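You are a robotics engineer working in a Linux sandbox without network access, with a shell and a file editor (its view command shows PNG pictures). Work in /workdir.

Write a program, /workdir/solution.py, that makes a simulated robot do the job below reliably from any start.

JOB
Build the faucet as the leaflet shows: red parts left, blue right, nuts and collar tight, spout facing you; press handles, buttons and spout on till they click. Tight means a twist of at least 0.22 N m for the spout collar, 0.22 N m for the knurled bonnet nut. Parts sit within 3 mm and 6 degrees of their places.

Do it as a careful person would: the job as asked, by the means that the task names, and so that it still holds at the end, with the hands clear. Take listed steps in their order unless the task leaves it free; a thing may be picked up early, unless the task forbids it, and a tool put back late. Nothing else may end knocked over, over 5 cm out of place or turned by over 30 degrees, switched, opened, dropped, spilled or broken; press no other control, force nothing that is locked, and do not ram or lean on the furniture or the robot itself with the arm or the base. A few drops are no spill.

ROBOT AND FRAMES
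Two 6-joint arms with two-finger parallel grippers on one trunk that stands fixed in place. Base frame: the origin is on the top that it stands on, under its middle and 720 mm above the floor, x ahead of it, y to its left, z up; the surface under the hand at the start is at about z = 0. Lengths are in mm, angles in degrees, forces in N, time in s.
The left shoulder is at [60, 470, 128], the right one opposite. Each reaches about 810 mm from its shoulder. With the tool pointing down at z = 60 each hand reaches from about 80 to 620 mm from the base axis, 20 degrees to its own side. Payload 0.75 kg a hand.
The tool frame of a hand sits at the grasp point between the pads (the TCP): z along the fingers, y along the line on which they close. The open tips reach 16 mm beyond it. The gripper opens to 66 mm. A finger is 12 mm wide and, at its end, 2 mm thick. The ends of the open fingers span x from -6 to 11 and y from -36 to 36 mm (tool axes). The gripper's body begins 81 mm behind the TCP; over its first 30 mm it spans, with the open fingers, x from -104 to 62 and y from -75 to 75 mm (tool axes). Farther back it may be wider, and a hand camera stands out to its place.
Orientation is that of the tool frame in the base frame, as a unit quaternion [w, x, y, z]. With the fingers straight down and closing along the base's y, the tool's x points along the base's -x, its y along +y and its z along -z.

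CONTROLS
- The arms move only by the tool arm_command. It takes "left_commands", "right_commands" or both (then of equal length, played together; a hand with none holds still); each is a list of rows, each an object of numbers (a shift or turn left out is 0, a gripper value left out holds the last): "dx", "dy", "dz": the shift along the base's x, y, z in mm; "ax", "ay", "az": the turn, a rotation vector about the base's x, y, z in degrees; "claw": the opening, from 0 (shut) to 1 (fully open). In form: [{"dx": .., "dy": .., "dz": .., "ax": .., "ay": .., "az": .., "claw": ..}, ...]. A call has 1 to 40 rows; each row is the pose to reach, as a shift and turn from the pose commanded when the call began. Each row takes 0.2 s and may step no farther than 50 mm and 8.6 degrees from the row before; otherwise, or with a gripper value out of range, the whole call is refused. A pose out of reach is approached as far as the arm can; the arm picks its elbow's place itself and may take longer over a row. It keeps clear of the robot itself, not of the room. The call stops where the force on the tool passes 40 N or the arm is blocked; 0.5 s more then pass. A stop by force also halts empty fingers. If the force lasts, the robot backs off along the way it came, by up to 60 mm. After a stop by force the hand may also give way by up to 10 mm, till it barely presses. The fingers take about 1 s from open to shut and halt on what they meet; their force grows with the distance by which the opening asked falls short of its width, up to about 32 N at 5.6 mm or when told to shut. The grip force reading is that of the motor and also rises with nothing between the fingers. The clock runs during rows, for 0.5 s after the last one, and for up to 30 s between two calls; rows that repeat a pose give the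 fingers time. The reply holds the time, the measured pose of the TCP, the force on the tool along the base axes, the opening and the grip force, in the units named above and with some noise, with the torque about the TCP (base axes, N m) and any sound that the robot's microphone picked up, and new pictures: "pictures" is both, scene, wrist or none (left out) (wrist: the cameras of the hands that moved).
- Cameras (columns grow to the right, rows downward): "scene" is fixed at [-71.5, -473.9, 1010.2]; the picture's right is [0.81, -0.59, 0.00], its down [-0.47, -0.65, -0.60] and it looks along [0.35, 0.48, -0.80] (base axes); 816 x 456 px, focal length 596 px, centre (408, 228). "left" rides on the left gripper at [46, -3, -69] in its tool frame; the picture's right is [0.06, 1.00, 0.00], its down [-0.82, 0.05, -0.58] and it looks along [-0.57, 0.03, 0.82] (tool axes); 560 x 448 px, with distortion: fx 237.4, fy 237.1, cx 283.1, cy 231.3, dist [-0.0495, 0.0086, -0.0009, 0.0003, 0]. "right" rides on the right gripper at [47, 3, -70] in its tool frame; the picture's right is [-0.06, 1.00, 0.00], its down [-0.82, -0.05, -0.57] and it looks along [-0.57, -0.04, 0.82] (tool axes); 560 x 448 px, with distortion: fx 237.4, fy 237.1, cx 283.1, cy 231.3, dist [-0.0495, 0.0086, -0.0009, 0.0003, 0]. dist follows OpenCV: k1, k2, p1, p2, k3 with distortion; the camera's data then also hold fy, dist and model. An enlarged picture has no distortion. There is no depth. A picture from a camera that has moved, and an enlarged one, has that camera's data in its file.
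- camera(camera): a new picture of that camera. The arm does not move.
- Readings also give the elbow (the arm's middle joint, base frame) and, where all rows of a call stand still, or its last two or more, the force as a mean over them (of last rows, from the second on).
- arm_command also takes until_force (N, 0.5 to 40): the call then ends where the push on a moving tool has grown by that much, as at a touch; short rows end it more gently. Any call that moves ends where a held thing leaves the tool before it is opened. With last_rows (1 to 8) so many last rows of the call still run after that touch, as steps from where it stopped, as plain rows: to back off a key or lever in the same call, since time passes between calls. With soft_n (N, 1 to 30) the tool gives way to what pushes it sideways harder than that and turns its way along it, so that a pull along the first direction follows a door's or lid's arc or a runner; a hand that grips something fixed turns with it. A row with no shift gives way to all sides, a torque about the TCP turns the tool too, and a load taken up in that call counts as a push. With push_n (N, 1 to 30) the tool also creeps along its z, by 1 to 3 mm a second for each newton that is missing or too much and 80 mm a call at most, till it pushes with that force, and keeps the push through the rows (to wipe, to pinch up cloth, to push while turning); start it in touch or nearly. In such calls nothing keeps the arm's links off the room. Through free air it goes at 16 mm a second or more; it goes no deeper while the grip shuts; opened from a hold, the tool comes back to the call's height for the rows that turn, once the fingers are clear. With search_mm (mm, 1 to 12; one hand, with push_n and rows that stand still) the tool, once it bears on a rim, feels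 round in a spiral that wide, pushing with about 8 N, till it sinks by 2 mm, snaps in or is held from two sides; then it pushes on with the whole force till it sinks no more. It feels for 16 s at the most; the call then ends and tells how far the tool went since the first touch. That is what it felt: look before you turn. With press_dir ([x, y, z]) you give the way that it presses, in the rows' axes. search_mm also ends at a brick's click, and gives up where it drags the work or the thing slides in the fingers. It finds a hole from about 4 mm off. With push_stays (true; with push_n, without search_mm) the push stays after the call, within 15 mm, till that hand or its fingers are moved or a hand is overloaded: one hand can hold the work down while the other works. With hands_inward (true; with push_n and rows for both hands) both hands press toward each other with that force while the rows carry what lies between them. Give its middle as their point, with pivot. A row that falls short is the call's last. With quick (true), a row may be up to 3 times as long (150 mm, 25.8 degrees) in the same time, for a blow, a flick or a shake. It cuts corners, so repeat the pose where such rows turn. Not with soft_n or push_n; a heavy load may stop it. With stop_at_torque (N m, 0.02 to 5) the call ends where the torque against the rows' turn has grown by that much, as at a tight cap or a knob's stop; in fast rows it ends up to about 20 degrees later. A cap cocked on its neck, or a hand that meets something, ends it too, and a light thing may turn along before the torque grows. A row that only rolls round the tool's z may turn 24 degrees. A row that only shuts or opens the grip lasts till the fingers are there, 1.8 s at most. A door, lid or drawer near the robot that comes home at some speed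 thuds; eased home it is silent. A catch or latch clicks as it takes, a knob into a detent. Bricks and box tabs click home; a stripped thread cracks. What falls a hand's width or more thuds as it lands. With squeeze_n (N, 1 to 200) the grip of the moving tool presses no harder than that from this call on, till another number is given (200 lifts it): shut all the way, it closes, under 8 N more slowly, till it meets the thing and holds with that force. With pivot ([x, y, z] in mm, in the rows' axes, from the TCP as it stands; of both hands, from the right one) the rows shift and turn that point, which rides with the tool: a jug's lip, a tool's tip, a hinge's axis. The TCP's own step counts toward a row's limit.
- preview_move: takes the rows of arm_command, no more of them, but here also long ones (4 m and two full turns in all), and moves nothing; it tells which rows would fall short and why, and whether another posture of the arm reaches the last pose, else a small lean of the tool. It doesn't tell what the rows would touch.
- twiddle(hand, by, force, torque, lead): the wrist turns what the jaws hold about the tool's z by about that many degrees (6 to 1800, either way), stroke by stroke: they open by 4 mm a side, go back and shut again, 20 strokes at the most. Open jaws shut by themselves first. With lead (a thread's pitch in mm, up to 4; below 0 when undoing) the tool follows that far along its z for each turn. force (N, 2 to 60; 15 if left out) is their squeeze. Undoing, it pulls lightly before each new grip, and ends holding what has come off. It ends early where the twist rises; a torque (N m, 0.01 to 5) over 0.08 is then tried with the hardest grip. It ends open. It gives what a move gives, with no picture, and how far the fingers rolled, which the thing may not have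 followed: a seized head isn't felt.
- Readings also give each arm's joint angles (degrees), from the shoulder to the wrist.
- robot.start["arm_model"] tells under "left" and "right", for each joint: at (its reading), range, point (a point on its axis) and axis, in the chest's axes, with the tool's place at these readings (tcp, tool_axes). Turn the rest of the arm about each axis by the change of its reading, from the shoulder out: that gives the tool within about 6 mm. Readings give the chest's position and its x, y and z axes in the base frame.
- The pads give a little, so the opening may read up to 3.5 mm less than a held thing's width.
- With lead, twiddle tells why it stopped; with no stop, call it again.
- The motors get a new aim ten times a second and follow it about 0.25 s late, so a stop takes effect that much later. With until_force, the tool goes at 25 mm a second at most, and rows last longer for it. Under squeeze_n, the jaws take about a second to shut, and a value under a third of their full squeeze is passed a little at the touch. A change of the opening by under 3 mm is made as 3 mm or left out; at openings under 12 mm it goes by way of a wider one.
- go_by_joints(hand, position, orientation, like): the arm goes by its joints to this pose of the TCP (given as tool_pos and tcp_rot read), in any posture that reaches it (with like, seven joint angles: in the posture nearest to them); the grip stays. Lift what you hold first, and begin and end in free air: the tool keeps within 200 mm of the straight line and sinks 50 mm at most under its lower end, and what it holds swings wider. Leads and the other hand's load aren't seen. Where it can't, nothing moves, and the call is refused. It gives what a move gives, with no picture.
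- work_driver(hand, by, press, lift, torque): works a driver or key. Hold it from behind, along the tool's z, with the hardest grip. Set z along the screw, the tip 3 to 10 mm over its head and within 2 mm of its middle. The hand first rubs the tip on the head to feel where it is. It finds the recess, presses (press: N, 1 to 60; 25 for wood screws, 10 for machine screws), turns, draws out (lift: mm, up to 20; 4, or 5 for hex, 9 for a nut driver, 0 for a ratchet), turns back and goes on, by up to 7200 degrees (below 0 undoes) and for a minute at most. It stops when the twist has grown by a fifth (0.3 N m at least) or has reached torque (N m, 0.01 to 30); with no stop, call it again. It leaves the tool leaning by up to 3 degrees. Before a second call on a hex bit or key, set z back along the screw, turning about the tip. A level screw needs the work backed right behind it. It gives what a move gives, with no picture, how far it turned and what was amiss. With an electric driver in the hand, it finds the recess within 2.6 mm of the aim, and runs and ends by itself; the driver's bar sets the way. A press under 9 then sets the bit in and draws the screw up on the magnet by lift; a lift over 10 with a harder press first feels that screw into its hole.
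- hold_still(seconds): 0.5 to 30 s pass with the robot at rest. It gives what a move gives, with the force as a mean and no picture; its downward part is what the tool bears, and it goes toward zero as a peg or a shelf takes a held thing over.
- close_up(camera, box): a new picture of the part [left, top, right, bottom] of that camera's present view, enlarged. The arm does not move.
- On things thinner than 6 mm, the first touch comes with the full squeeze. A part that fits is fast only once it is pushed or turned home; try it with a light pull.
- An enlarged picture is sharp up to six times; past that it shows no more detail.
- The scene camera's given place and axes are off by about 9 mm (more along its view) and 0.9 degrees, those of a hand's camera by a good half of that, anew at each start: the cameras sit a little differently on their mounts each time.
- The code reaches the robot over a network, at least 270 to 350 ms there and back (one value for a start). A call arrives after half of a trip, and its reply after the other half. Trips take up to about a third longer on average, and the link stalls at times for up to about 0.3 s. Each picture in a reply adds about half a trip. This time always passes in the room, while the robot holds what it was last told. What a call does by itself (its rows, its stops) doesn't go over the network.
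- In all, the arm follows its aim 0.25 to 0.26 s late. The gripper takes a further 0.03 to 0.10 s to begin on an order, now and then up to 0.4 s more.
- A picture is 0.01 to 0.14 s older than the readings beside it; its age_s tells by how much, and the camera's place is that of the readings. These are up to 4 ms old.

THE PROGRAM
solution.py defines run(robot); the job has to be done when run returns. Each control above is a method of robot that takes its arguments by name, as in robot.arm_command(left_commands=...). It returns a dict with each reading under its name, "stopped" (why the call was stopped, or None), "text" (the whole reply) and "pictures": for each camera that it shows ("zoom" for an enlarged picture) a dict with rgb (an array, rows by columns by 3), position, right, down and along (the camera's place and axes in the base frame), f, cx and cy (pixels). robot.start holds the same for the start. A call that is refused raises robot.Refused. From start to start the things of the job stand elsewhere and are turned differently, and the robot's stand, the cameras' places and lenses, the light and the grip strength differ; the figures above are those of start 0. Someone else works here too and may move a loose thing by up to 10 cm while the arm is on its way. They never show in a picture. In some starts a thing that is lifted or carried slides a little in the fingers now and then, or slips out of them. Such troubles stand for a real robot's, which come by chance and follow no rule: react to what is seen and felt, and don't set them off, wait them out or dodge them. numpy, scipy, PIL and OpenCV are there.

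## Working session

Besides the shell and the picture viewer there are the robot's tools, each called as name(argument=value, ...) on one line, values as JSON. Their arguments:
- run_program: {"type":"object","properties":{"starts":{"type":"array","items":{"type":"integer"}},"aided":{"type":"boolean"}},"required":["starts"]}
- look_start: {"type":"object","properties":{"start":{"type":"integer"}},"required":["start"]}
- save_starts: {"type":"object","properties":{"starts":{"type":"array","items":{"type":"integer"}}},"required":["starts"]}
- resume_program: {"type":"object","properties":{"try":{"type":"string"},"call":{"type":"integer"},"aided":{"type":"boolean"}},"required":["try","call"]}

Start 0 reads:
time: 0.0
left_tool_pos: [336.4, 368.0, 303.4]
left_tcp_rot: [-0.006, 0.0, 1.0, 0.003]
left_force: [0.0, 0.2, 0.1]
left_moment: [0.02, 0.0, -0.01]
left_grip_width: 65.9
left_grasp_force: 0.0
left_joint angles: [20.3, -10.2, 0.0, 86.8, -0.1, 104.1, 20.2]
left_elbow: [65.1, 468.1, 434.2]
right_tool_pos: [396.8, -469.4, 297.8]
right_tcp_rot: [-0.007, 0.0, 1.0, 0.0]
right_force: [-0.4, -0.3, -0.2]
right_moment: [0.0, -0.02, -0.04]
right_grip_width: 65.9
right_grasp_force: 0.0
right_joint angles: [0.1, -2.3, 0.0, 79.3, 0.0, 103.8, 0.1]
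right_elbow: [106.9, -470.0, 430.1]
chest position: [-0.0, 0.0, 128.0]
chest axes: [[1.0, 0.0, 0.0], [0.0, 1.0, 0.0], [0.0, 0.0, 1.0]]
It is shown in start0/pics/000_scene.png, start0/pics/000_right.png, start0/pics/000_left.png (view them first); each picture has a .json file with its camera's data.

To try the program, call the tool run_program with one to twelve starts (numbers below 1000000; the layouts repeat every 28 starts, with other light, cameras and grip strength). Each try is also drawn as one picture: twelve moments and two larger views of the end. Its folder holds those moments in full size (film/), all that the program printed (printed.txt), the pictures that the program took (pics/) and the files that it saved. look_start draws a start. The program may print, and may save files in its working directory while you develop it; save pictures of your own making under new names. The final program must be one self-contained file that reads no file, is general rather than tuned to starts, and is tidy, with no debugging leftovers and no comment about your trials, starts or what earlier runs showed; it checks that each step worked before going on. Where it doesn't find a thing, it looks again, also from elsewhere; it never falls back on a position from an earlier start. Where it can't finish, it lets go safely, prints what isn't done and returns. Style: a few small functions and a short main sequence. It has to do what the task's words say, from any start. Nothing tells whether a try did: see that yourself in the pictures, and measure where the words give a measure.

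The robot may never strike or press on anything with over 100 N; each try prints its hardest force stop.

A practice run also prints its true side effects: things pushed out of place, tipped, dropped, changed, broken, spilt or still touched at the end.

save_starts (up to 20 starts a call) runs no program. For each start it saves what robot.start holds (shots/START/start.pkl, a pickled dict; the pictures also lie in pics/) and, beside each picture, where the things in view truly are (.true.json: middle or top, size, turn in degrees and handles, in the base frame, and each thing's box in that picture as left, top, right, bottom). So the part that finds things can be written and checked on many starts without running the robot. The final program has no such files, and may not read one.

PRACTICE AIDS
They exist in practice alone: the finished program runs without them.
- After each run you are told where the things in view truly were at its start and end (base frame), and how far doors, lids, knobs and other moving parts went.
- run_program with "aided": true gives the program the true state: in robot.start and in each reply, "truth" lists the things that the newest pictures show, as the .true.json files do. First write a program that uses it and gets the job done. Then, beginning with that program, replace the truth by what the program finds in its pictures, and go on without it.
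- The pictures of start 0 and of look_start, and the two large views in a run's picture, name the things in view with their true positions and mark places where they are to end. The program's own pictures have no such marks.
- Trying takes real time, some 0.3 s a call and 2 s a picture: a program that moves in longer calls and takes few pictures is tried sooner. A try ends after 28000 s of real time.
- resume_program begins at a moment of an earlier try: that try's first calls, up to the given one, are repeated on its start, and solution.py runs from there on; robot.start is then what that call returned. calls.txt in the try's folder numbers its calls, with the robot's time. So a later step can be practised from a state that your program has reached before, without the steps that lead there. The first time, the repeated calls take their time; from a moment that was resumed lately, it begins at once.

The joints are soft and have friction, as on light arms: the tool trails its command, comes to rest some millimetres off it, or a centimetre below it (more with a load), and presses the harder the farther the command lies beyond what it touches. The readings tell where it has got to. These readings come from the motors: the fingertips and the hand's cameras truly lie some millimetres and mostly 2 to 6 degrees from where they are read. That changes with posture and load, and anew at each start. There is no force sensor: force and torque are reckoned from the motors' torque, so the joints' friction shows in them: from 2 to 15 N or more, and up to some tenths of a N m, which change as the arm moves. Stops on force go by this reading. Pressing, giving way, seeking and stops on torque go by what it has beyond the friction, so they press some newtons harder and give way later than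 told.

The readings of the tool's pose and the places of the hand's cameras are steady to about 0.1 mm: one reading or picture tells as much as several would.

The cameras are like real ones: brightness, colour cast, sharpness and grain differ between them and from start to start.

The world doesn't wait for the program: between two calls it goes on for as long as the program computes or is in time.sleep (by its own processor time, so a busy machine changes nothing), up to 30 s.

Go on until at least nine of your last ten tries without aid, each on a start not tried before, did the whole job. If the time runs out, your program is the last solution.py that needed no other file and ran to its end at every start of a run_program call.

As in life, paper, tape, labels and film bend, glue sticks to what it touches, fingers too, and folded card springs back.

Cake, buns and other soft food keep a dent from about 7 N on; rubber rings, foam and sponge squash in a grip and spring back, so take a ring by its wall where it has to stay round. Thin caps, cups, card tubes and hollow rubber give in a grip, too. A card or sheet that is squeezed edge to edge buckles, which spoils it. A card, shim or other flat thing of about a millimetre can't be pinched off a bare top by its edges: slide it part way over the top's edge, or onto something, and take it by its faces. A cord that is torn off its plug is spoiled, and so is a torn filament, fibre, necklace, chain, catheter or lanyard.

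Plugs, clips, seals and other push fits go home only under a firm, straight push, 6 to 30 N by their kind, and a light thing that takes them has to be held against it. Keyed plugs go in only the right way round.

```bash
cd /workdir; ls -laR . | head -50; cat start0/pics/*.json; nproc; free -g; python3 -V; pip list 2>/dev/null
```

```text
.:
total 16
drwxr-xr-x  4 agent agent 4096 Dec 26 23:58 .
drwxr-xr-x 22 root  root  4096 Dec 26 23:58 ..
drwxr-xr-x  2 agent agent 4096 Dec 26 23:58 pics
drwxr-xr-x  3 agent agent 4096 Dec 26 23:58 start0

./pics:
total 8
drwxr-xr-x 2 agent agent 4096 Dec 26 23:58 .
drwxr-xr-x 4 agent agent 4096 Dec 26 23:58 ..

./start0:
total 12
drwxr-xr-x 3 agent agent 4096 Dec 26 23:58 .
drwxr-xr-x 4 agent agent 4096 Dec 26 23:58 ..
drwxr-xr-x 2 agent agent 4096 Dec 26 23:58 pics

./start0/pics:
total 1316
drwxr-xr-x 2 agent agent   4096 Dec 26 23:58 .
drwxr-xr-x 3 agent agent   4096 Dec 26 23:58 ..
-rw-r--r-- 1 agent agent    274 Jan  1  1970 000_left.json
-rw-r--r-- 1 agent agent 366898 Jan  1  1970 000_left.png
-rw-r--r-- 1 agent agent    277 Jan  1  1970 000_right.json
-rw-r--r-- 1 agent agent 340135 Jan  1  1970 000_right.png
-rw-r--r-- 1 agent agent    196 Jan  1  1970 000_scene.json
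-rw-r--r-- 1 agent agent 611698 Jan  1  1970 000_scene.png
{"position": [291.0, 364.8, 372.5], "right": [-0.0592, 0.9982, 0.0069], "down": [0.8236, 0.0449, 0.5654], "along": [0.5641, 0.0391, -0.8248], "f": 237.4, "cx": 283.1, "cy": 231.3, "fy": 237.1, "dist": [-0.0495, 0.0086, -0.0009, 0.0003, 0], "model": "radial", "age_s": 0.038}{"position": [351.1, -464.9, 368.5], "right": [0.0607, 0.9982, -0.0015], "down": [0.8249, -0.0492, 0.5632], "along": [0.5621, -0.0354, -0.8263], "f": 237.4, "cx": 283.1, "cy": 231.3, "fy": 237.1, "dist": [-0.0495, 0.0086, -0.0009, 0.0003, 0], "model": "radial", "age_s": 0.034}{"position": [-71.5, -473.9, 1010.2], "right": [0.8091, -0.5877, 0.0], "down": [-0.471, -0.6484, -0.5981], "along": [0.3515, 0.4839, -0.8014], "f": 596.5, "cx": 408.0, "cy": 228.0, "age_s": 0.058}2
               total        used        free      shared  buff/cache   available
Mem:               3           0           3           0           0           3
Swap:              0           0           0
Python 3.13.15
```

View /workdir/start0/pics/000_scene.png

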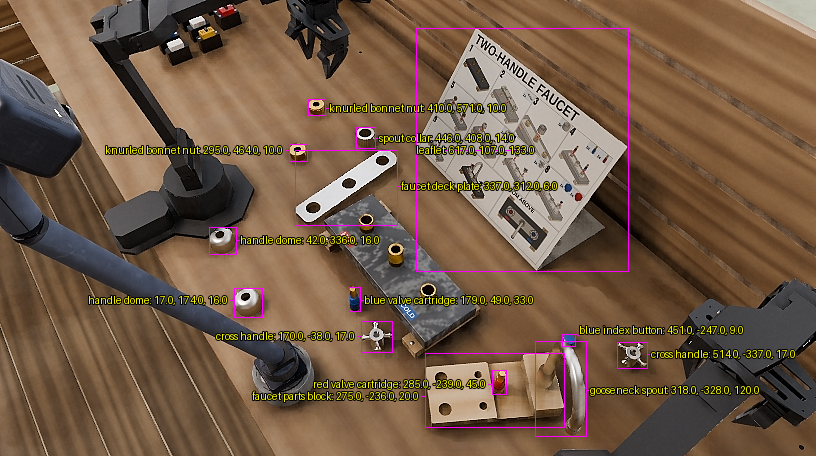

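View /workdir/start0/pics/000_right.png

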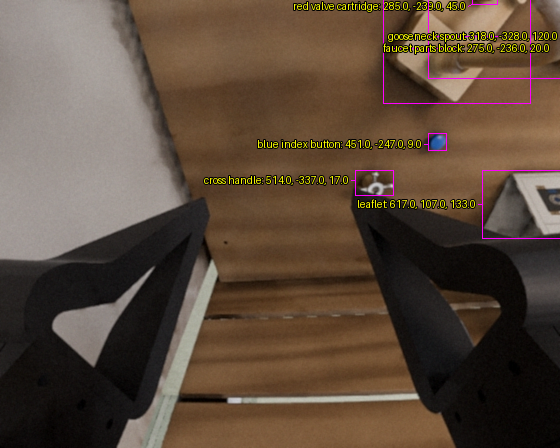

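View /workdir/start0/pics/000_left.png

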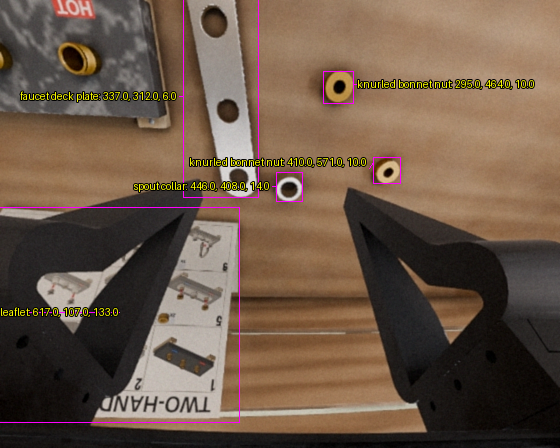

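save_starts(starts=[0,1,2,3,4,5,6,7,8,9,10,11,12,13,14,15,16,17,18,19])

```text
shots/0: start.pkl, pics/000_scene.true.json, pics/000_right.true.json, pics/000_left.true.json
shots/1: start.pkl, pics/000_scene.true.json, pics/000_right.true.json, pics/000_left.true.json
shots/2: start.pkl, pics/000_scene.true.json, pics/000_right.true.json, pics/000_left.true.json
shots/3: start.pkl, pics/000_scene.true.json, pics/000_right.true.json, pics/000_left.true.json
shots/4: start.pkl, pics/000_scene.true.json, pics/000_right.true.json, pics/000_left.true.json
shots/5: start.pkl, pics/000_scene.true.json, pics/000_right.true.json, pics/000_left.true.json
shots/6: start.pkl, pics/000_scene.true.json, pics/000_right.true.json, pics/000_left.true.json
shots/7: start.pkl, pics/000_scene.true.json, pics/000_right.true.json, pics/000_left.true.json
shots/8: start.pkl, pics/000_scene.true.json, pics/000_right.true.json, pics/000_left.true.json
shots/9: start.pkl, pics/000_scene.true.json, pics/000_right.true.json, pics/000_left.true.json
shots/10: start.pkl, pics/000_scene.true.json, pics/000_right.true.json, pics/000_left.true.json
shots/11: start.pkl, pics/000_scene.true.json, pics/000_right.true.json, pics/000_left.true.json
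shots/12: start.pkl, pics/000_scene.true.json, pics/000_right.true.json, pics/000_left.true.json
shots/13: start.pkl, pics/000_scene.true.json, pics/000_right.true.json, pics/000_left.true.json
shots/14: start.pkl, pics/000_scene.true.json, pics/000_right.true.json, pics/000_left.true.json
shots/15: start.pkl, pics/000_scene.true.json, pics/000_right.true.json, pics/000_left.true.json
shots/16: start.pkl, pics/000_scene.true.json, pics/000_right.true.json, pics/000_left.true.json
shots/17: start.pkl, pics/000_scene.true.json, pics/000_right.true.json, pics/000_left.true.json
shots/18: start.pkl, pics/000_scene.true.json, pics/000_right.true.json, pics/000_left.true.json
shots/19: start.pkl, pics/000_scene.true.json, pics/000_right.true.json, pics/000_left.true.json
```

```bash
cd /workdir; ls -R shots | head -40; python3 -c "
import cv2, scipy, numpy, PIL; print(cv2.__version__, scipy.__version__, numpy.__version__, PIL.__version__)"; python3 -m pip list 2>/dev/null; which gcc g++ cc
```

```text
shots:
0
1
10
11
12
13
14
15
16
17
18
19
2
3
4
5
6
7
8
9

shots/0:
pics
start.pkl

shots/0/pics:
000_left.json
000_left.png
000_left.true.json
000_right.json
000_right.png
000_right.true.json
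000_scene.json
000_scene.png
000_scene.true.json

shots/1:
pics
start.pkl
4.12.0 1.16.1 2.3.5 12.3.0which: no gcc in (/usr/local/sbin:/usr/local/bin:/usr/sbin:/usr/bin:/sbin:/bin)
which: no g++ in (/usr/local/sbin:/usr/local/bin:/usr/sbin:/usr/bin:/sbin:/bin)
which: no cc in (/usr/local/sbin:/usr/local/bin:/usr/sbin:/usr/bin:/sbin:/bin)
```

```bash
cd /workdir; cat shots/0/pics/000_scene.true.json; echo; cat shots/0/pics/000_left.true.json; echo; python3 -c "
import pickle
d=pickle.load(open('shots/0/start.pkl','rb'))
for k,v in d.items():
    if k!='pictures': print(k,':',v)
for k,v in d['pictures'].items():
    print(k,{a:(b if a!='rgb' else b.shape) for a,b in v.items()})
"
```

```text
{"time_s": 0.0, "things": [{"name": "faucet deck plate", "centre": [337.0, 312.0, 6.0], "size": [270.0, 56.0, 12.0], "yaw": 7.0, "tilt": 0, "foot_top_z": [0.0, 12.0], "box": [295, 150, 397, 225]}, {"name": "red valve cartridge", "centre": [285.0, -239.0, 45.0], "size": [20.0, 20.0, 66.0], "yaw": -23.0, "tilt": 0, "foot_top_z": [12.0, 78.0], "box": [492, 370, 506, 394]}, {"name": "handle dome", "centre": [17.0, 174.0, 16.0], "size": [49.0, 49.0, 32.0], "yaw": -166.0, "tilt": 0, "foot_top_z": [0.0, 32.0], "box": [234, 288, 262, 317]}, {"name": "blue valve cartridge", "centre": [179.0, 49.0, 33.0], "size": [20.0, 20.0, 66.0], "yaw": -166.0, "tilt": 0, "foot_top_z": [0.0, 66.0], "box": [349, 287, 360, 311]}, {"name": "handle dome", "centre": [42.0, 336.0, 16.0], "size": [49.0, 49.0, 32.0], "yaw": 7.0, "tilt": 0, "foot_top_z": [0.0, 32.0], "box": [209, 227, 236, 254]}, {"name": "spout collar", "centre": [446.0, 408.0, 14.0], "size": [42.0, 42.0, 28.0], "yaw": -158.0, "tilt": 0, "foot_top_z": [0.0, 28.0], "box": [356, 127, 375, 148]}, {"name": "knurled bonnet nut", "centre": [410.0, 571.0,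 10.0], "size": [38.0, 38.0, 19.0], "yaw": 143.0, "tilt": 0, "foot_top_z": [0.0, 19.0], "box": [308, 99, 325, 115]}, {"name": "cross handle", "centre": [514.0, -337.0, 17.0], "size": [58.0, 58.0, 34.0], "yaw": -85.0, "tilt": 0, "foot_top_z": [0.0, 34.0], "box": [617, 342, 647, 368]}, {"name": "knurled bonnet nut", "centre": [295.0, 464.0, 10.0], "size": [38.0, 38.0, 19.0], "yaw": -134.0, "tilt": 0, "foot_top_z": [0.0, 19.0], "box": [289, 144, 307, 161]}, {"name": "cross handle", "centre": [170.0, -38.0, 17.0], "size": [58.0, 58.0, 34.0], "yaw": 60.0, "tilt": 0, "foot_top_z": [0.0, 34.0], "box": [361, 321, 392, 352]}, {"name": "blue index button", "centre": [451.0, -247.0, 9.0], "size": [21.0, 21.0, 18.0], "yaw": -62.0, "tilt": 0, "foot_top_z": [0.0, 19.0], "box": [562, 334, 575, 346]}, {"name": "gooseneck spout", "centre": [318.0, -328.0, 120.0], "size": [28.0, 135.0, 217.0], "yaw": -31.0, "tilt": 2, "foot_top_z": [10.0, 230.0], "box": [535, 341, 586, 436]}, {"name": "faucet parts block", "centre": [275.0, -236.0, 20.0], "size": [100.0, 220.0, 39.0], "yaw": -121.0, "tilt": 0, "foot_top_z": [0.0, 39.0], "box": [425, 353, 564, 427]}, {"name": "leaflet", "centre": [617.0, 107.0, 133.0], "size": [420.0, 193.0, 265.0], "yaw": -92.0, "tilt": 0, "foot_top_z": [0.0, 265.0], "box": [416, 28, 628, 271]}]}
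{"time_s": 0.0, "things": [{"name": "faucet deck plate", "centre": [337.0, 312.0, 6.0], "size": [270.0, 56.0, 12.0], "yaw": 7.0, "tilt": 0, "foot_top_z": [0.0, 12.0], "box": [183, -7, 258, 197]}, {"name": "red valve cartridge", "centre": [285.0, -239.0, 45.0], "size": [20.0, 20.0, 66.0], "yaw": -23.0, "tilt": 0, "foot_top_z": [12.0, 78.0]}, {"name": "handle dome", "centre": [17.0, 174.0, 16.0], "size": [49.0, 49.0, 32.0], "yaw": -166.0, "tilt": 0, "foot_top_z": [0.0, 32.0]}, {"name": "blue valve cartridge", "centre": [179.0, 49.0, 33.0], "size": [20.0, 20.0, 66.0], "yaw": -166.0, "tilt": 0, "foot_top_z": [0.0, 66.0]}, {"name": "handle dome", "centre": [42.0, 336.0, 16.0], "size": [49.0, 49.0, 32.0], "yaw": 7.0, "tilt": 0, "foot_top_z": [0.0, 32.0]}, {"name": "spout collar", "centre": [446.0, 408.0, 14.0], "size": [42.0, 42.0, 28.0], "yaw": -158.0, "tilt": 0, "foot_top_z": [0.0, 28.0], "box": [276, 172, 302, 201]}, {"name": "knurled bonnet nut", "centre": [410.0, 571.0, 10.0], "size": [38.0, 38.0, 19.0], "yaw": 143.0, "tilt": 0, "foot_top_z": [0.0, 19.0], "box": [373, 157, 400, 183]}, {"name": "cross handle", "centre": [514.0, -337.0, 17.0], "size": [58.0, 58.0, 34.0], "yaw": -85.0, "tilt": 0, "foot_top_z": [0.0, 34.0]}, {"name": "knurled bonnet nut", "centre": [295.0, 464.0, 10.0], "size": [38.0, 38.0, 19.0], "yaw": -134.0, "tilt": 0, "foot_top_z": [0.0, 19.0], "box": [323, 71, 353, 103]}, {"name": "cross handle", "centre": [170.0, -38.0, 17.0], "size": [58.0, 58.0, 34.0], "yaw": 60.0, "tilt": 0, "foot_top_z": [0.0, 34.0]}, {"name": "blue index button", "centre": [451.0, -247.0, 9.0], "size": [21.0, 21.0, 18.0], "yaw": -62.0, "tilt": 0, "foot_top_z": [0.0, 19.0]}, {"name": "gooseneck spout", "centre": [318.0, -328.0, 120.0], "size": [28.0, 135.0, 217.0], "yaw": -31.0, "tilt":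 2, "foot_top_z": [10.0, 230.0]}, {"name": "faucet parts block", "centre": [275.0, -236.0, 20.0], "size": [100.0, 220.0, 39.0], "yaw": -121.0, "tilt": 0, "foot_top_z": [0.0, 39.0]}, {"name": "leaflet", "centre": [617.0, 107.0, 133.0], "size": [420.0, 193.0, 265.0], "yaw": -92.0, "tilt": 0, "foot_top_z": [0.0, 265.0], "box": [-1, 207, 239, 422]}]}
stopped : None
text : time: 0.0
left_tool_pos: [336.4, 368.0, 303.4]
left_tcp_rot: [-0.006, 0.0, 1.0, 0.003]
left_force: [0.0, 0.2, 0.1]
left_moment: [0.02, 0.0, -0.01]
left_grip_width: 65.9
left_grasp_force: 0.0
left_joint angles: [20.3, -10.2, 0.0, 86.8, -0.1, 104.1, 20.2]
left_elbow: [65.1, 468.1, 434.2]
right_tool_pos: [396.8, -469.4, 297.8]
right_tcp_rot: [-0.007, 0.0, 1.0, 0.0]
right_force: [-0.4, -0.3, -0.2]
right_moment: [0.0, -0.02, -0.04]
right_grip_width: 65.9
right_grasp_force: 0.0
right_joint angles: [0.1, -2.3, 0.0, 79.3, 0.0, 103.8, 0.1]
right_elbow: [106.9, -470.0, 430.1]
chest position: [-0.0, 0.0, 128.0]
chest axes: [[1.0, 0.0, 0.0], [0.0, 1.0, 0.0], [0.0, 0.0, 1.0]]
time : 0.0
left_tool_pos : [336.4, 368.0, 303.4]
left_tcp_rot : [-0.006, 0.0, 1.0, 0.003]
left_force : [0.0, 0.2, 0.1]
left_moment : [0.02, 0.0, -0.01]
left_grip_width : 65.9
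left_grasp_force : 0.0
left_joint angles : [20.3, -10.2, 0.0, 86.8, -0.1, 104.1, 20.2]
left_elbow : [65.1, 468.1, 434.2]
right_tool_pos : [396.8, -469.4, 297.8]
right_tcp_rot : [-0.007, 0.0, 1.0, 0.0]
right_force : [-0.4, -0.3, -0.2]
right_moment : [0.0, -0.02, -0.04]
right_grip_width : 65.9
right_grasp_force : 0.0
right_joint angles : [0.1, -2.3, 0.0, 79.3, 0.0, 103.8, 0.1]
right_elbow : [106.9, -470.0, 430.1]
chest position : [-0.0, 0.0, 128.0]
chest axes : [[1.0, 0.0, 0.0], [0.0, 1.0, 0.0], [0.0, 0.0, 1.0]]
arm_model : {'left': {'at': [20.32, -10.17, 0.0, 86.82, -0.06, 104.14, 20.23], 'range': [[-175.0, 175.0], [-104.0, 70.0], [0.0, 0.0], [2.0, 178.0], [-175.0, 175.0], [-105.0, 126.0], [-175.0, 175.0]], 'point': [[60.0, 470.0, -48.0], [60.0, 470.0, 0.0], [60.0, 470.0, 0.0], [65.3, 468.0, 305.8], [247.8, 400.5, 352.0], [339.0, 366.7, 375.2], [337.7, 367.3, 270.4]], 'axis': [[0.0, 0.0, -1.0], [0.3472, 0.9378, 0.0], [0.0, 0.0, 0.0], [0.3472, 0.9378, 0.0], [-0.9124, 0.3378, -0.2311], [0.347, 0.9379, 0.0011], [0.0125, -0.0058, 0.9999]], 'slides': [False, False, False, False, False, False, False], 'tcp': [336.6, 367.9, 175.4], 'tool_axes': [[-0.9999, 0.0005, 0.0117], [0.0005, 1.0, 0.0058], [-0.0117, 0.0058, -0.9999]]}, 'right': {'at': [0.13, -2.3, 0.0, 79.32, -0.04, 103.85, 0.09], 'range': [[-175.0, 175.0], [-104.0, 70.0], [0.0, 0.0], [2.0, 178.0], [-175.0, 175.0], [-105.0, 126.0], [-175.0, 175.0]], 'point': [[60.0, -470.0, -48.0], [60.0, -470.0, 0.0], [60.0, -470.0, 0.0], [107.5, -469.9, 302.2], [302.4, -469.5, 347.1], [399.8, -469.2, 369.6], [398.2, -469.3, 264.8]], 'axis': [[0.0, 0.0, 1.0], [-0.0023, 1.0, 0.0], [0.0, 0.0, 0.0], [-0.0023, 1.0, 0.0], [0.9745, 0.0022, 0.2246], [-0.0021, 1.0, -0.0007], [-0.0152, -0.0007, -0.9999]], 'slides': [False, False, False, False, False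, False, False], 'tcp': [396.9, -469.4, 169.8], 'tool_axes': [[-0.9999, 0.0003, 0.0144], [0.0003, 1.0, -0.0007], [-0.0144, -0.0007, -0.9999]]}}
scene {'position': array([ -71.5, -473.9, 1010.2]), 'right': array([ 0.8091, -0.5877,  0.    ]), 'down': array([-0.471 , -0.6484, -0.5981]), 'along': array([ 0.3515,  0.4839, -0.8014]), 'f': 596.5, 'cx': 408.0, 'cy': 228.0, 'age_s': 0.058, 'rgb': (456, 816, 3)}
right {'position': array([ 351.1, -464.9,  368.5]), 'right': array([ 0.0607,  0.9982, -0.0015]), 'down': array([ 0.8249, -0.0492,  0.5632]), 'along': array([ 0.5621, -0.0354, -0.8263]), 'f': 237.4, 'cx': 283.1, 'cy': 231.3, 'fy': 237.1, 'dist': array([-0.0495,  0.0086, -0.0009,  0.0003,  0.    ]), 'model': 'radial', 'age_s': 0.034, 'rgb': (448, 560, 3)}
left {'position': array([291. , 364.8, 372.5]), 'right': array([-0.0592,  0.9982,  0.0069]), 'down': array([0.8236, 0.0449, 0.5654]), 'along': array([ 0.5641,  0.0391, -0.8248]), 'f': 237.4, 'cx': 283.1, 'cy': 231.3, 'fy': 237.1, 'dist': array([-0.0495,  0.0086, -0.0009,  0.0003,  0.    ]), 'model': 'radial', 'age_s': 0.038, 'rgb': (448, 560, 3)}
```

save_starts(starts=[20,21,22,23,24,25,26,27,28,29,30,31,32,33,34,35,36,37,38,39])

```text
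shots/20: start.pkl, pics/000_scene.true.json, pics/000_right.true.json, pics/000_left.true.json
shots/21: start.pkl, pics/000_scene.true.json, pics/000_right.true.json, pics/000_left.true.json
shots/22: start.pkl, pics/000_scene.true.json, pics/000_right.true.json, pics/000_left.true.json
shots/23: start.pkl, pics/000_scene.true.json, pics/000_right.true.json, pics/000_left.true.json
shots/24: start.pkl, pics/000_scene.true.json, pics/000_right.true.json, pics/000_left.true.json
shots/25: start.pkl, pics/000_scene.true.json, pics/000_right.true.json, pics/000_left.true.json
shots/26: start.pkl, pics/000_scene.true.json, pics/000_right.true.json, pics/000_left.true.json
shots/27: start.pkl, pics/000_scene.true.json, pics/000_right.true.json, pics/000_left.true.json
shots/28: start.pkl, pics/000_scene.true.json, pics/000_right.true.json, pics/000_left.true.json
shots/29: start.pkl, pics/000_scene.true.json, pics/000_right.true.json, pics/000_left.true.json
shots/30: start.pkl, pics/000_scene.true.json, pics/000_right.true.json, pics/000_left.true.json
shots/31: start.pkl, pics/000_scene.true.json, pics/000_right.true.json, pics/000_left.true.json
shots/32: start.pkl, pics/000_scene.true.json, pics/000_right.true.json, pics/000_left.true.json
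shots/33: start.pkl, pics/000_scene.true.json, pics/000_right.true.json, pics/000_left.true.json
shots/34: start.pkl, pics/000_scene.true.json, pics/000_right.true.json, pics/000_left.true.json
shots/35: start.pkl, pics/000_scene.true.json, pics/000_right.true.json, pics/000_left.true.json
shots/36: start.pkl, pics/000_scene.true.json, pics/000_right.true.json, pics/000_left.true.json
shots/37: start.pkl, pics/000_scene.true.json, pics/000_right.true.json, pics/000_left.true.json
shots/38: start.pkl, pics/000_scene.true.json, pics/000_right.true.json, pics/000_left.true.json
shots/39: start.pkl, pics/000_scene.true.json, pics/000_right.true.json, pics/000_left.true.json
```

```bash
cd /workdir; cat > solution.py <<'EOF'
def run(robot):
    print([a for a in dir(robot) if not a.startswith('_')])
    print(robot.start.get('truth'))
    for box in ([410,20,640,275],[430,30,540,150],[510,90,640,210],[420,110,530,230],[480,170,600,275],[310,190,490,365],[420,330,600,440],[280,90,400,230],[200,220,400,360]):
        r=robot.close_up(camera='scene',box=box)
        p=r['pictures']['zoom']
        print(r['text'], {k:(v if k!='rgb' else v.shape) for k,v in p.items()})
    r=robot.close_up(camera='left',box=[0,200,250,430])
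    print(r)
EOF
```

```text
(no output)
```

run_program(starts=[0], aided=true)

```text
start 0: the program ran to its end; ended at 5 s after 10 calls; force stops 0; side effects: none; picture: runs/003_start0/film.png
truly, at the start (base frame, mm): faucet deck plate middle [337.0, 312.0, 6.0], turned 7.0 degrees; red valve cartridge middle [285.0, -239.0, 45.0], turned -23.0 degrees; handle dome middle [17.0, 174.0, 16.0], turned -166.0 degrees; blue valve cartridge middle [179.0, 49.0, 33.0], turned -166.0 degrees; handle dome middle [42.0, 336.0, 16.0], turned 7.0 degrees; spout collar middle [446.0, 408.0, 14.0], turned -158.0 degrees; knurled bonnet nut middle [410.0, 571.0, 10.0], turned 143.0 degrees; cross handle middle [514.0, -337.0, 17.0], turned -85.0 degrees; knurled bonnet nut middle [295.0, 464.0, 10.0], turned -134.0 degrees; cross handle middle [170.0, -38.0, 17.0], turned 60.0 degrees; blue index button middle [451.0, -247.0, 9.0], turned -62.0 degrees; gooseneck spout middle [318.0, -328.0, 120.0], turned -31.0 degrees; faucet parts block middle [275.0, -236.0, 20.0], turned -121.0 degrees; leaflet middle [617.0, 107.0, 133.0], turned -92.0 degrees
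truly, at the end (base frame, mm): faucet deck plate middle [337.0, 312.0, 6.0], turned 7.0 degrees; red valve cartridge middle [285.0, -239.0, 45.0], turned -23.0 degrees; handle dome middle [17.0, 174.0, 16.0], turned -166.0 degrees; blue valve cartridge middle [179.0, 49.0, 33.0], turned -166.0 degrees; handle dome middle [42.0, 336.0, 16.0], turned 7.0 degrees; spout collar middle [446.0, 408.0, 14.0], turned -158.0 degrees; knurled bonnet nut middle [410.0, 571.0, 10.0], turned 143.0 degrees; cross handle middle [514.0, -337.0, 17.0], turned -85.0 degrees; knurled bonnet nut middle [295.0, 464.0, 10.0], turned -134.0 degrees; cross handle middle [170.0, -38.0, 17.0], turned 60.0 degrees; blue index button middle [451.0, -247.0, 9.0], turned -62.0 degrees; gooseneck spout middle [318.0, -328.0, 120.0], turned -31.0 degrees; faucet parts block middle [275.0, -236.0, 20.0], turned -121.0 degrees; leaflet middle [617.0, 107.0, 133.0], turned -92.0 degrees
, 28.0], 'yaw': -158.0, 'tilt': 0, 'foot_top_z': [0.0, 28.0]}, {'name': 'knurled bonnet nut', 'centre': [410.0, 571.0, 10.0], 'size': [38.0, 38.0, 19.0], 'yaw': 143.0, 'tilt': 0, 'foot_top_z': [0.0, 19.0]}, {'name': 'cross handle', 'centre': [514.0, -337.0, 17.0], 'size': [58.0, 58.0, 34.0], 'yaw': -85.0, 'tilt': 0, 'foot_top_z': [0.0, 34.0]}, {'name': 'knurled bonnet nut', 'centre': [295.0, 464.0, 10.0], 'size': [38.0, 38.0, 19.0], 'yaw': -134.0, 'tilt': 0, 'foot_top_z': [0.0, 19.0]}, {'name': 'cross handle', 'centre': [170.0, -38.0, 17.0], 'size': [58.0, 58.0, 34.0], 'yaw': 60.0, 'tilt': 0, 'foot_top_z': [0.0, 34.0]}, {'name': 'blue index button', 'centre': [451.0, -247.0, 9.0], 'size': [21.0, 21.0, 18.0], 'yaw': -62.0, 'tilt': 0, 'foot_top_z': [0.0, 19.0]}, {'name': 'gooseneck spout', 'centre': [318.0, -328.0, 120.0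], 'size': [28.0, 135.0, 217.0], 'yaw': -31.0, 'tilt': 2, 'foot_top_z': [10.0, 230.0]}, {'name': 'faucet parts block', 'centre': [275.0, -236.0, 20.0], 'size': [100.0, 220.0, 39.0], 'yaw': -121.0, 'tilt': 0, 'foot_top_z': [0.0, 39.0]}, {'name': 'leaflet', 'centre': [617.0, 107.0, 133.0], 'size': [420.0, 193.0, 265.0], 'yaw': -92.0, 'tilt': 0, 'foot_top_z': [0.0, 265.0]}], 'pictures': {'zoom': {'position': array([291.1, 364.9, 372.4]), 'right': array([-0.0586,  0.9983,  0.0043]), 'down': array([0.8241, 0.046 , 0.5647]), 'along': array([ 0.5636,  0.0366, -0.8253]), 'f': 426.7, 'cx': 562.1, 'cy': 59.0, 'age_s': 0.041, 'rgb': array([[[122,  90,  58],
        [128,  94,  63],
        [130,  95,  64],
        ...,
        [ 88,  67,  50],
        [ 87,  66,  49],
        [ 65,  45,  29]],

       [[125,  91,  58],
        [129,  96,  63],
        [129,  95,  62],
        ...,
        [ 94,  72,  54],
        [ 96,  76,  56],
        [ 91,  72,  52]],

       [[127,  90,  58],
        [129,  95,  61],
        [128,  95,  61],
        ...,
        [ 96,  73,  55],
        [ 96,  75,  54],
        [ 95,  76,  56]],

       ...,

       [[ 16,  12,  10],
        [ 15,  11,   9],
        [ 14,  11,   8],
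        ...,
        [ 21,  16,  15],
        [ 22,  17,  18],
        [ 16,  12,  14]],

       [[ 19,  14,  11],
        [ 20,  16,  12],
        [ 15,  13,   9],
        ...,
        [ 21,  17,  18],
        [ 23,  18,  19],
        [ 23,  18,  20]],

       [[ 19,  17,  11],
        [ 20,  18,  11],
        [ 18,  16,  11],
        ...,
        [ 19,  16,  15],
        [ 20,  16,  15],
        [ 18,  15,  16]]], shape=(445, 560, 3), dtype=uint8)}}}
```

```bash
cd /workdir; ls -R runs; head -c 1500 runs/003_start0/printed.txt; cat runs/003_start0/calls.txt; grep -o "'f': [0-9.]*, 'cx': [-0-9.]*, 'cy': [-0-9.]*, 'age_s': [0-9.]*, 'rgb': ([0-9, ]*)" runs/003_start0/printed.txt
```

```text
runs:
003_start0

runs/003_start0:
calls.txt
film
film.png
pics
printed.txt
solution.py

runs/003_start0/film:
00_0s.png
01_0s.png
02_0s.png
03_5s.png
04_5s.png
05_5s.png
06_5s.png
07_5s.png
08_5s.png
09_5s.png
10_5s.png
11_5s.png

runs/003_start0/pics:
000_left.json
000_left.png
000_right.json
000_right.png
000_scene.json
000_scene.png
001_zoom.json
001_zoom.png
002_zoom.json
002_zoom.png
003_zoom.json
003_zoom.png
004_zoom.json
004_zoom.png
005_zoom.json
005_zoom.png
006_zoom.json
006_zoom.png
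007_zoom.json
007_zoom.png
008_zoom.json
008_zoom.png
009_zoom.json
009_zoom.png
010_zoom.json
010_zoom.png
['Refused', 'start']
[{'name': 'faucet deck plate', 'centre': [337.0, 312.0, 6.0], 'size': [270.0, 56.0, 12.0], 'yaw': 7.0, 'tilt': 0, 'foot_top_z': [0.0, 12.0]}, {'name': 'red valve cartridge', 'centre': [285.0, -239.0, 45.0], 'size': [20.0, 20.0, 66.0], 'yaw': -23.0, 'tilt': 0, 'foot_top_z': [12.0, 78.0]}, {'name': 'handle dome', 'centre': [17.0, 174.0, 16.0], 'size': [49.0, 49.0, 32.0], 'yaw': -166.0, 'tilt': 0, 'foot_top_z': [0.0, 32.0]}, {'name': 'blue valve cartridge', 'centre': [179.0, 49.0, 33.0], 'size': [20.0, 20.0, 66.0], 'yaw': -166.0, 'tilt': 0, 'foot_top_z': [0.0, 66.0]}, {'name': 'handle dome', 'centre': [42.0, 336.0, 16.0], 'size': [49.0, 49.0, 32.0], 'yaw': 7.0, 'tilt': 0, 'foot_top_z': [0.0, 32.0]}, {'name': 'spout collar', 'centre': [446.0, 408.0, 14.0], 'size': [42.0, 42.0, 28.0], 'yaw': -158.0, 'tilt': 0, 'foot_top_z': [0.0, 28.0]}, {'name': 'knurled bonnet nut', 'centre': [410.0, 571.0, 10.0], 'size': [38.0, 38.0, 19.0], 'yaw': 143.0, 'tilt': 0, 'foot_top_z': [0.0, 19.0]}, {'name': 'cross handle', 'centre': [514.0, -337.0, 17.0], 'size': [58.0, 58.0, 34.0], 'yaw': -85.0, 'tilt': 0, 'foot_top_z': [0.0, 34.0]}, {'name': 'knurled bonnet nut', 'centre': [295.0, 464.0, 10.0], 'size': [38.0, 38.0, 19.0], 'yaw': -134.0, 'tilt': 0, 'foot_top_z': [0.0, 19.0]}, {'name': 'cross handle', 'centre': [170.0, -38.0, 17.0], 'size': [58.0, 58.0, 34.0], 'yaw': 60.0, 'tilt': 0, 'foot_top_z': [0.0, 34.0]}, {'name': 'blue index button', 'centre': [451.0, -247.0, 9.0], 'size':1 0.2 s close_up
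2 0.8 s close_up
3 1.3 s close_up
4 1.8 s close_up
5 2.4 s close_up
6 3.0 s close_up
7 3.5 s close_up
8 4.0 s close_up
9 4.5 s close_up
10 5.1 s close_up
'f': 1066.7, 'cx': 198.8, 'cy': 372.0, 'age_s': 0.108, 'rgb': (456, 816, 3)
'f': 2266.7, 'cx': 115.4, 'cy': 752.4, 'age_s': 0.095, 'rgb': (456, 816, 3)
'f': 2266.7, 'cx': -226.6, 'cy': 524.4, 'age_s': 0.082, 'rgb': (456, 816, 3)
'f': 2266.7, 'cx': 153.4, 'cy': 448.4, 'age_s': 0.059, 'rgb': (456, 816, 3)
'f': 2590.6, 'cx': -165.3, 'cy': 251.9, 'age_s': 0.075, 'rgb': (456, 816, 3)
'f': 1554.3, 'cx': 428.8, 'cy': 99.0, 'age_s': 0.105, 'rgb': (456, 816, 3)
'f': 2472.8, 'cx': -14.8, 'cy': -422.8, 'age_s': 0.102, 'rgb': (456, 816, 3)
'f': 1942.9, 'cx': 629.5, 'cy': 449.5, 'age_s': 0.069, 'rgb': (456, 816, 3)
'f': 1942.9, 'cx': 759.8, 'cy': 26.1, 'age_s': 0.065, 'rgb': (456, 816, 3)
```

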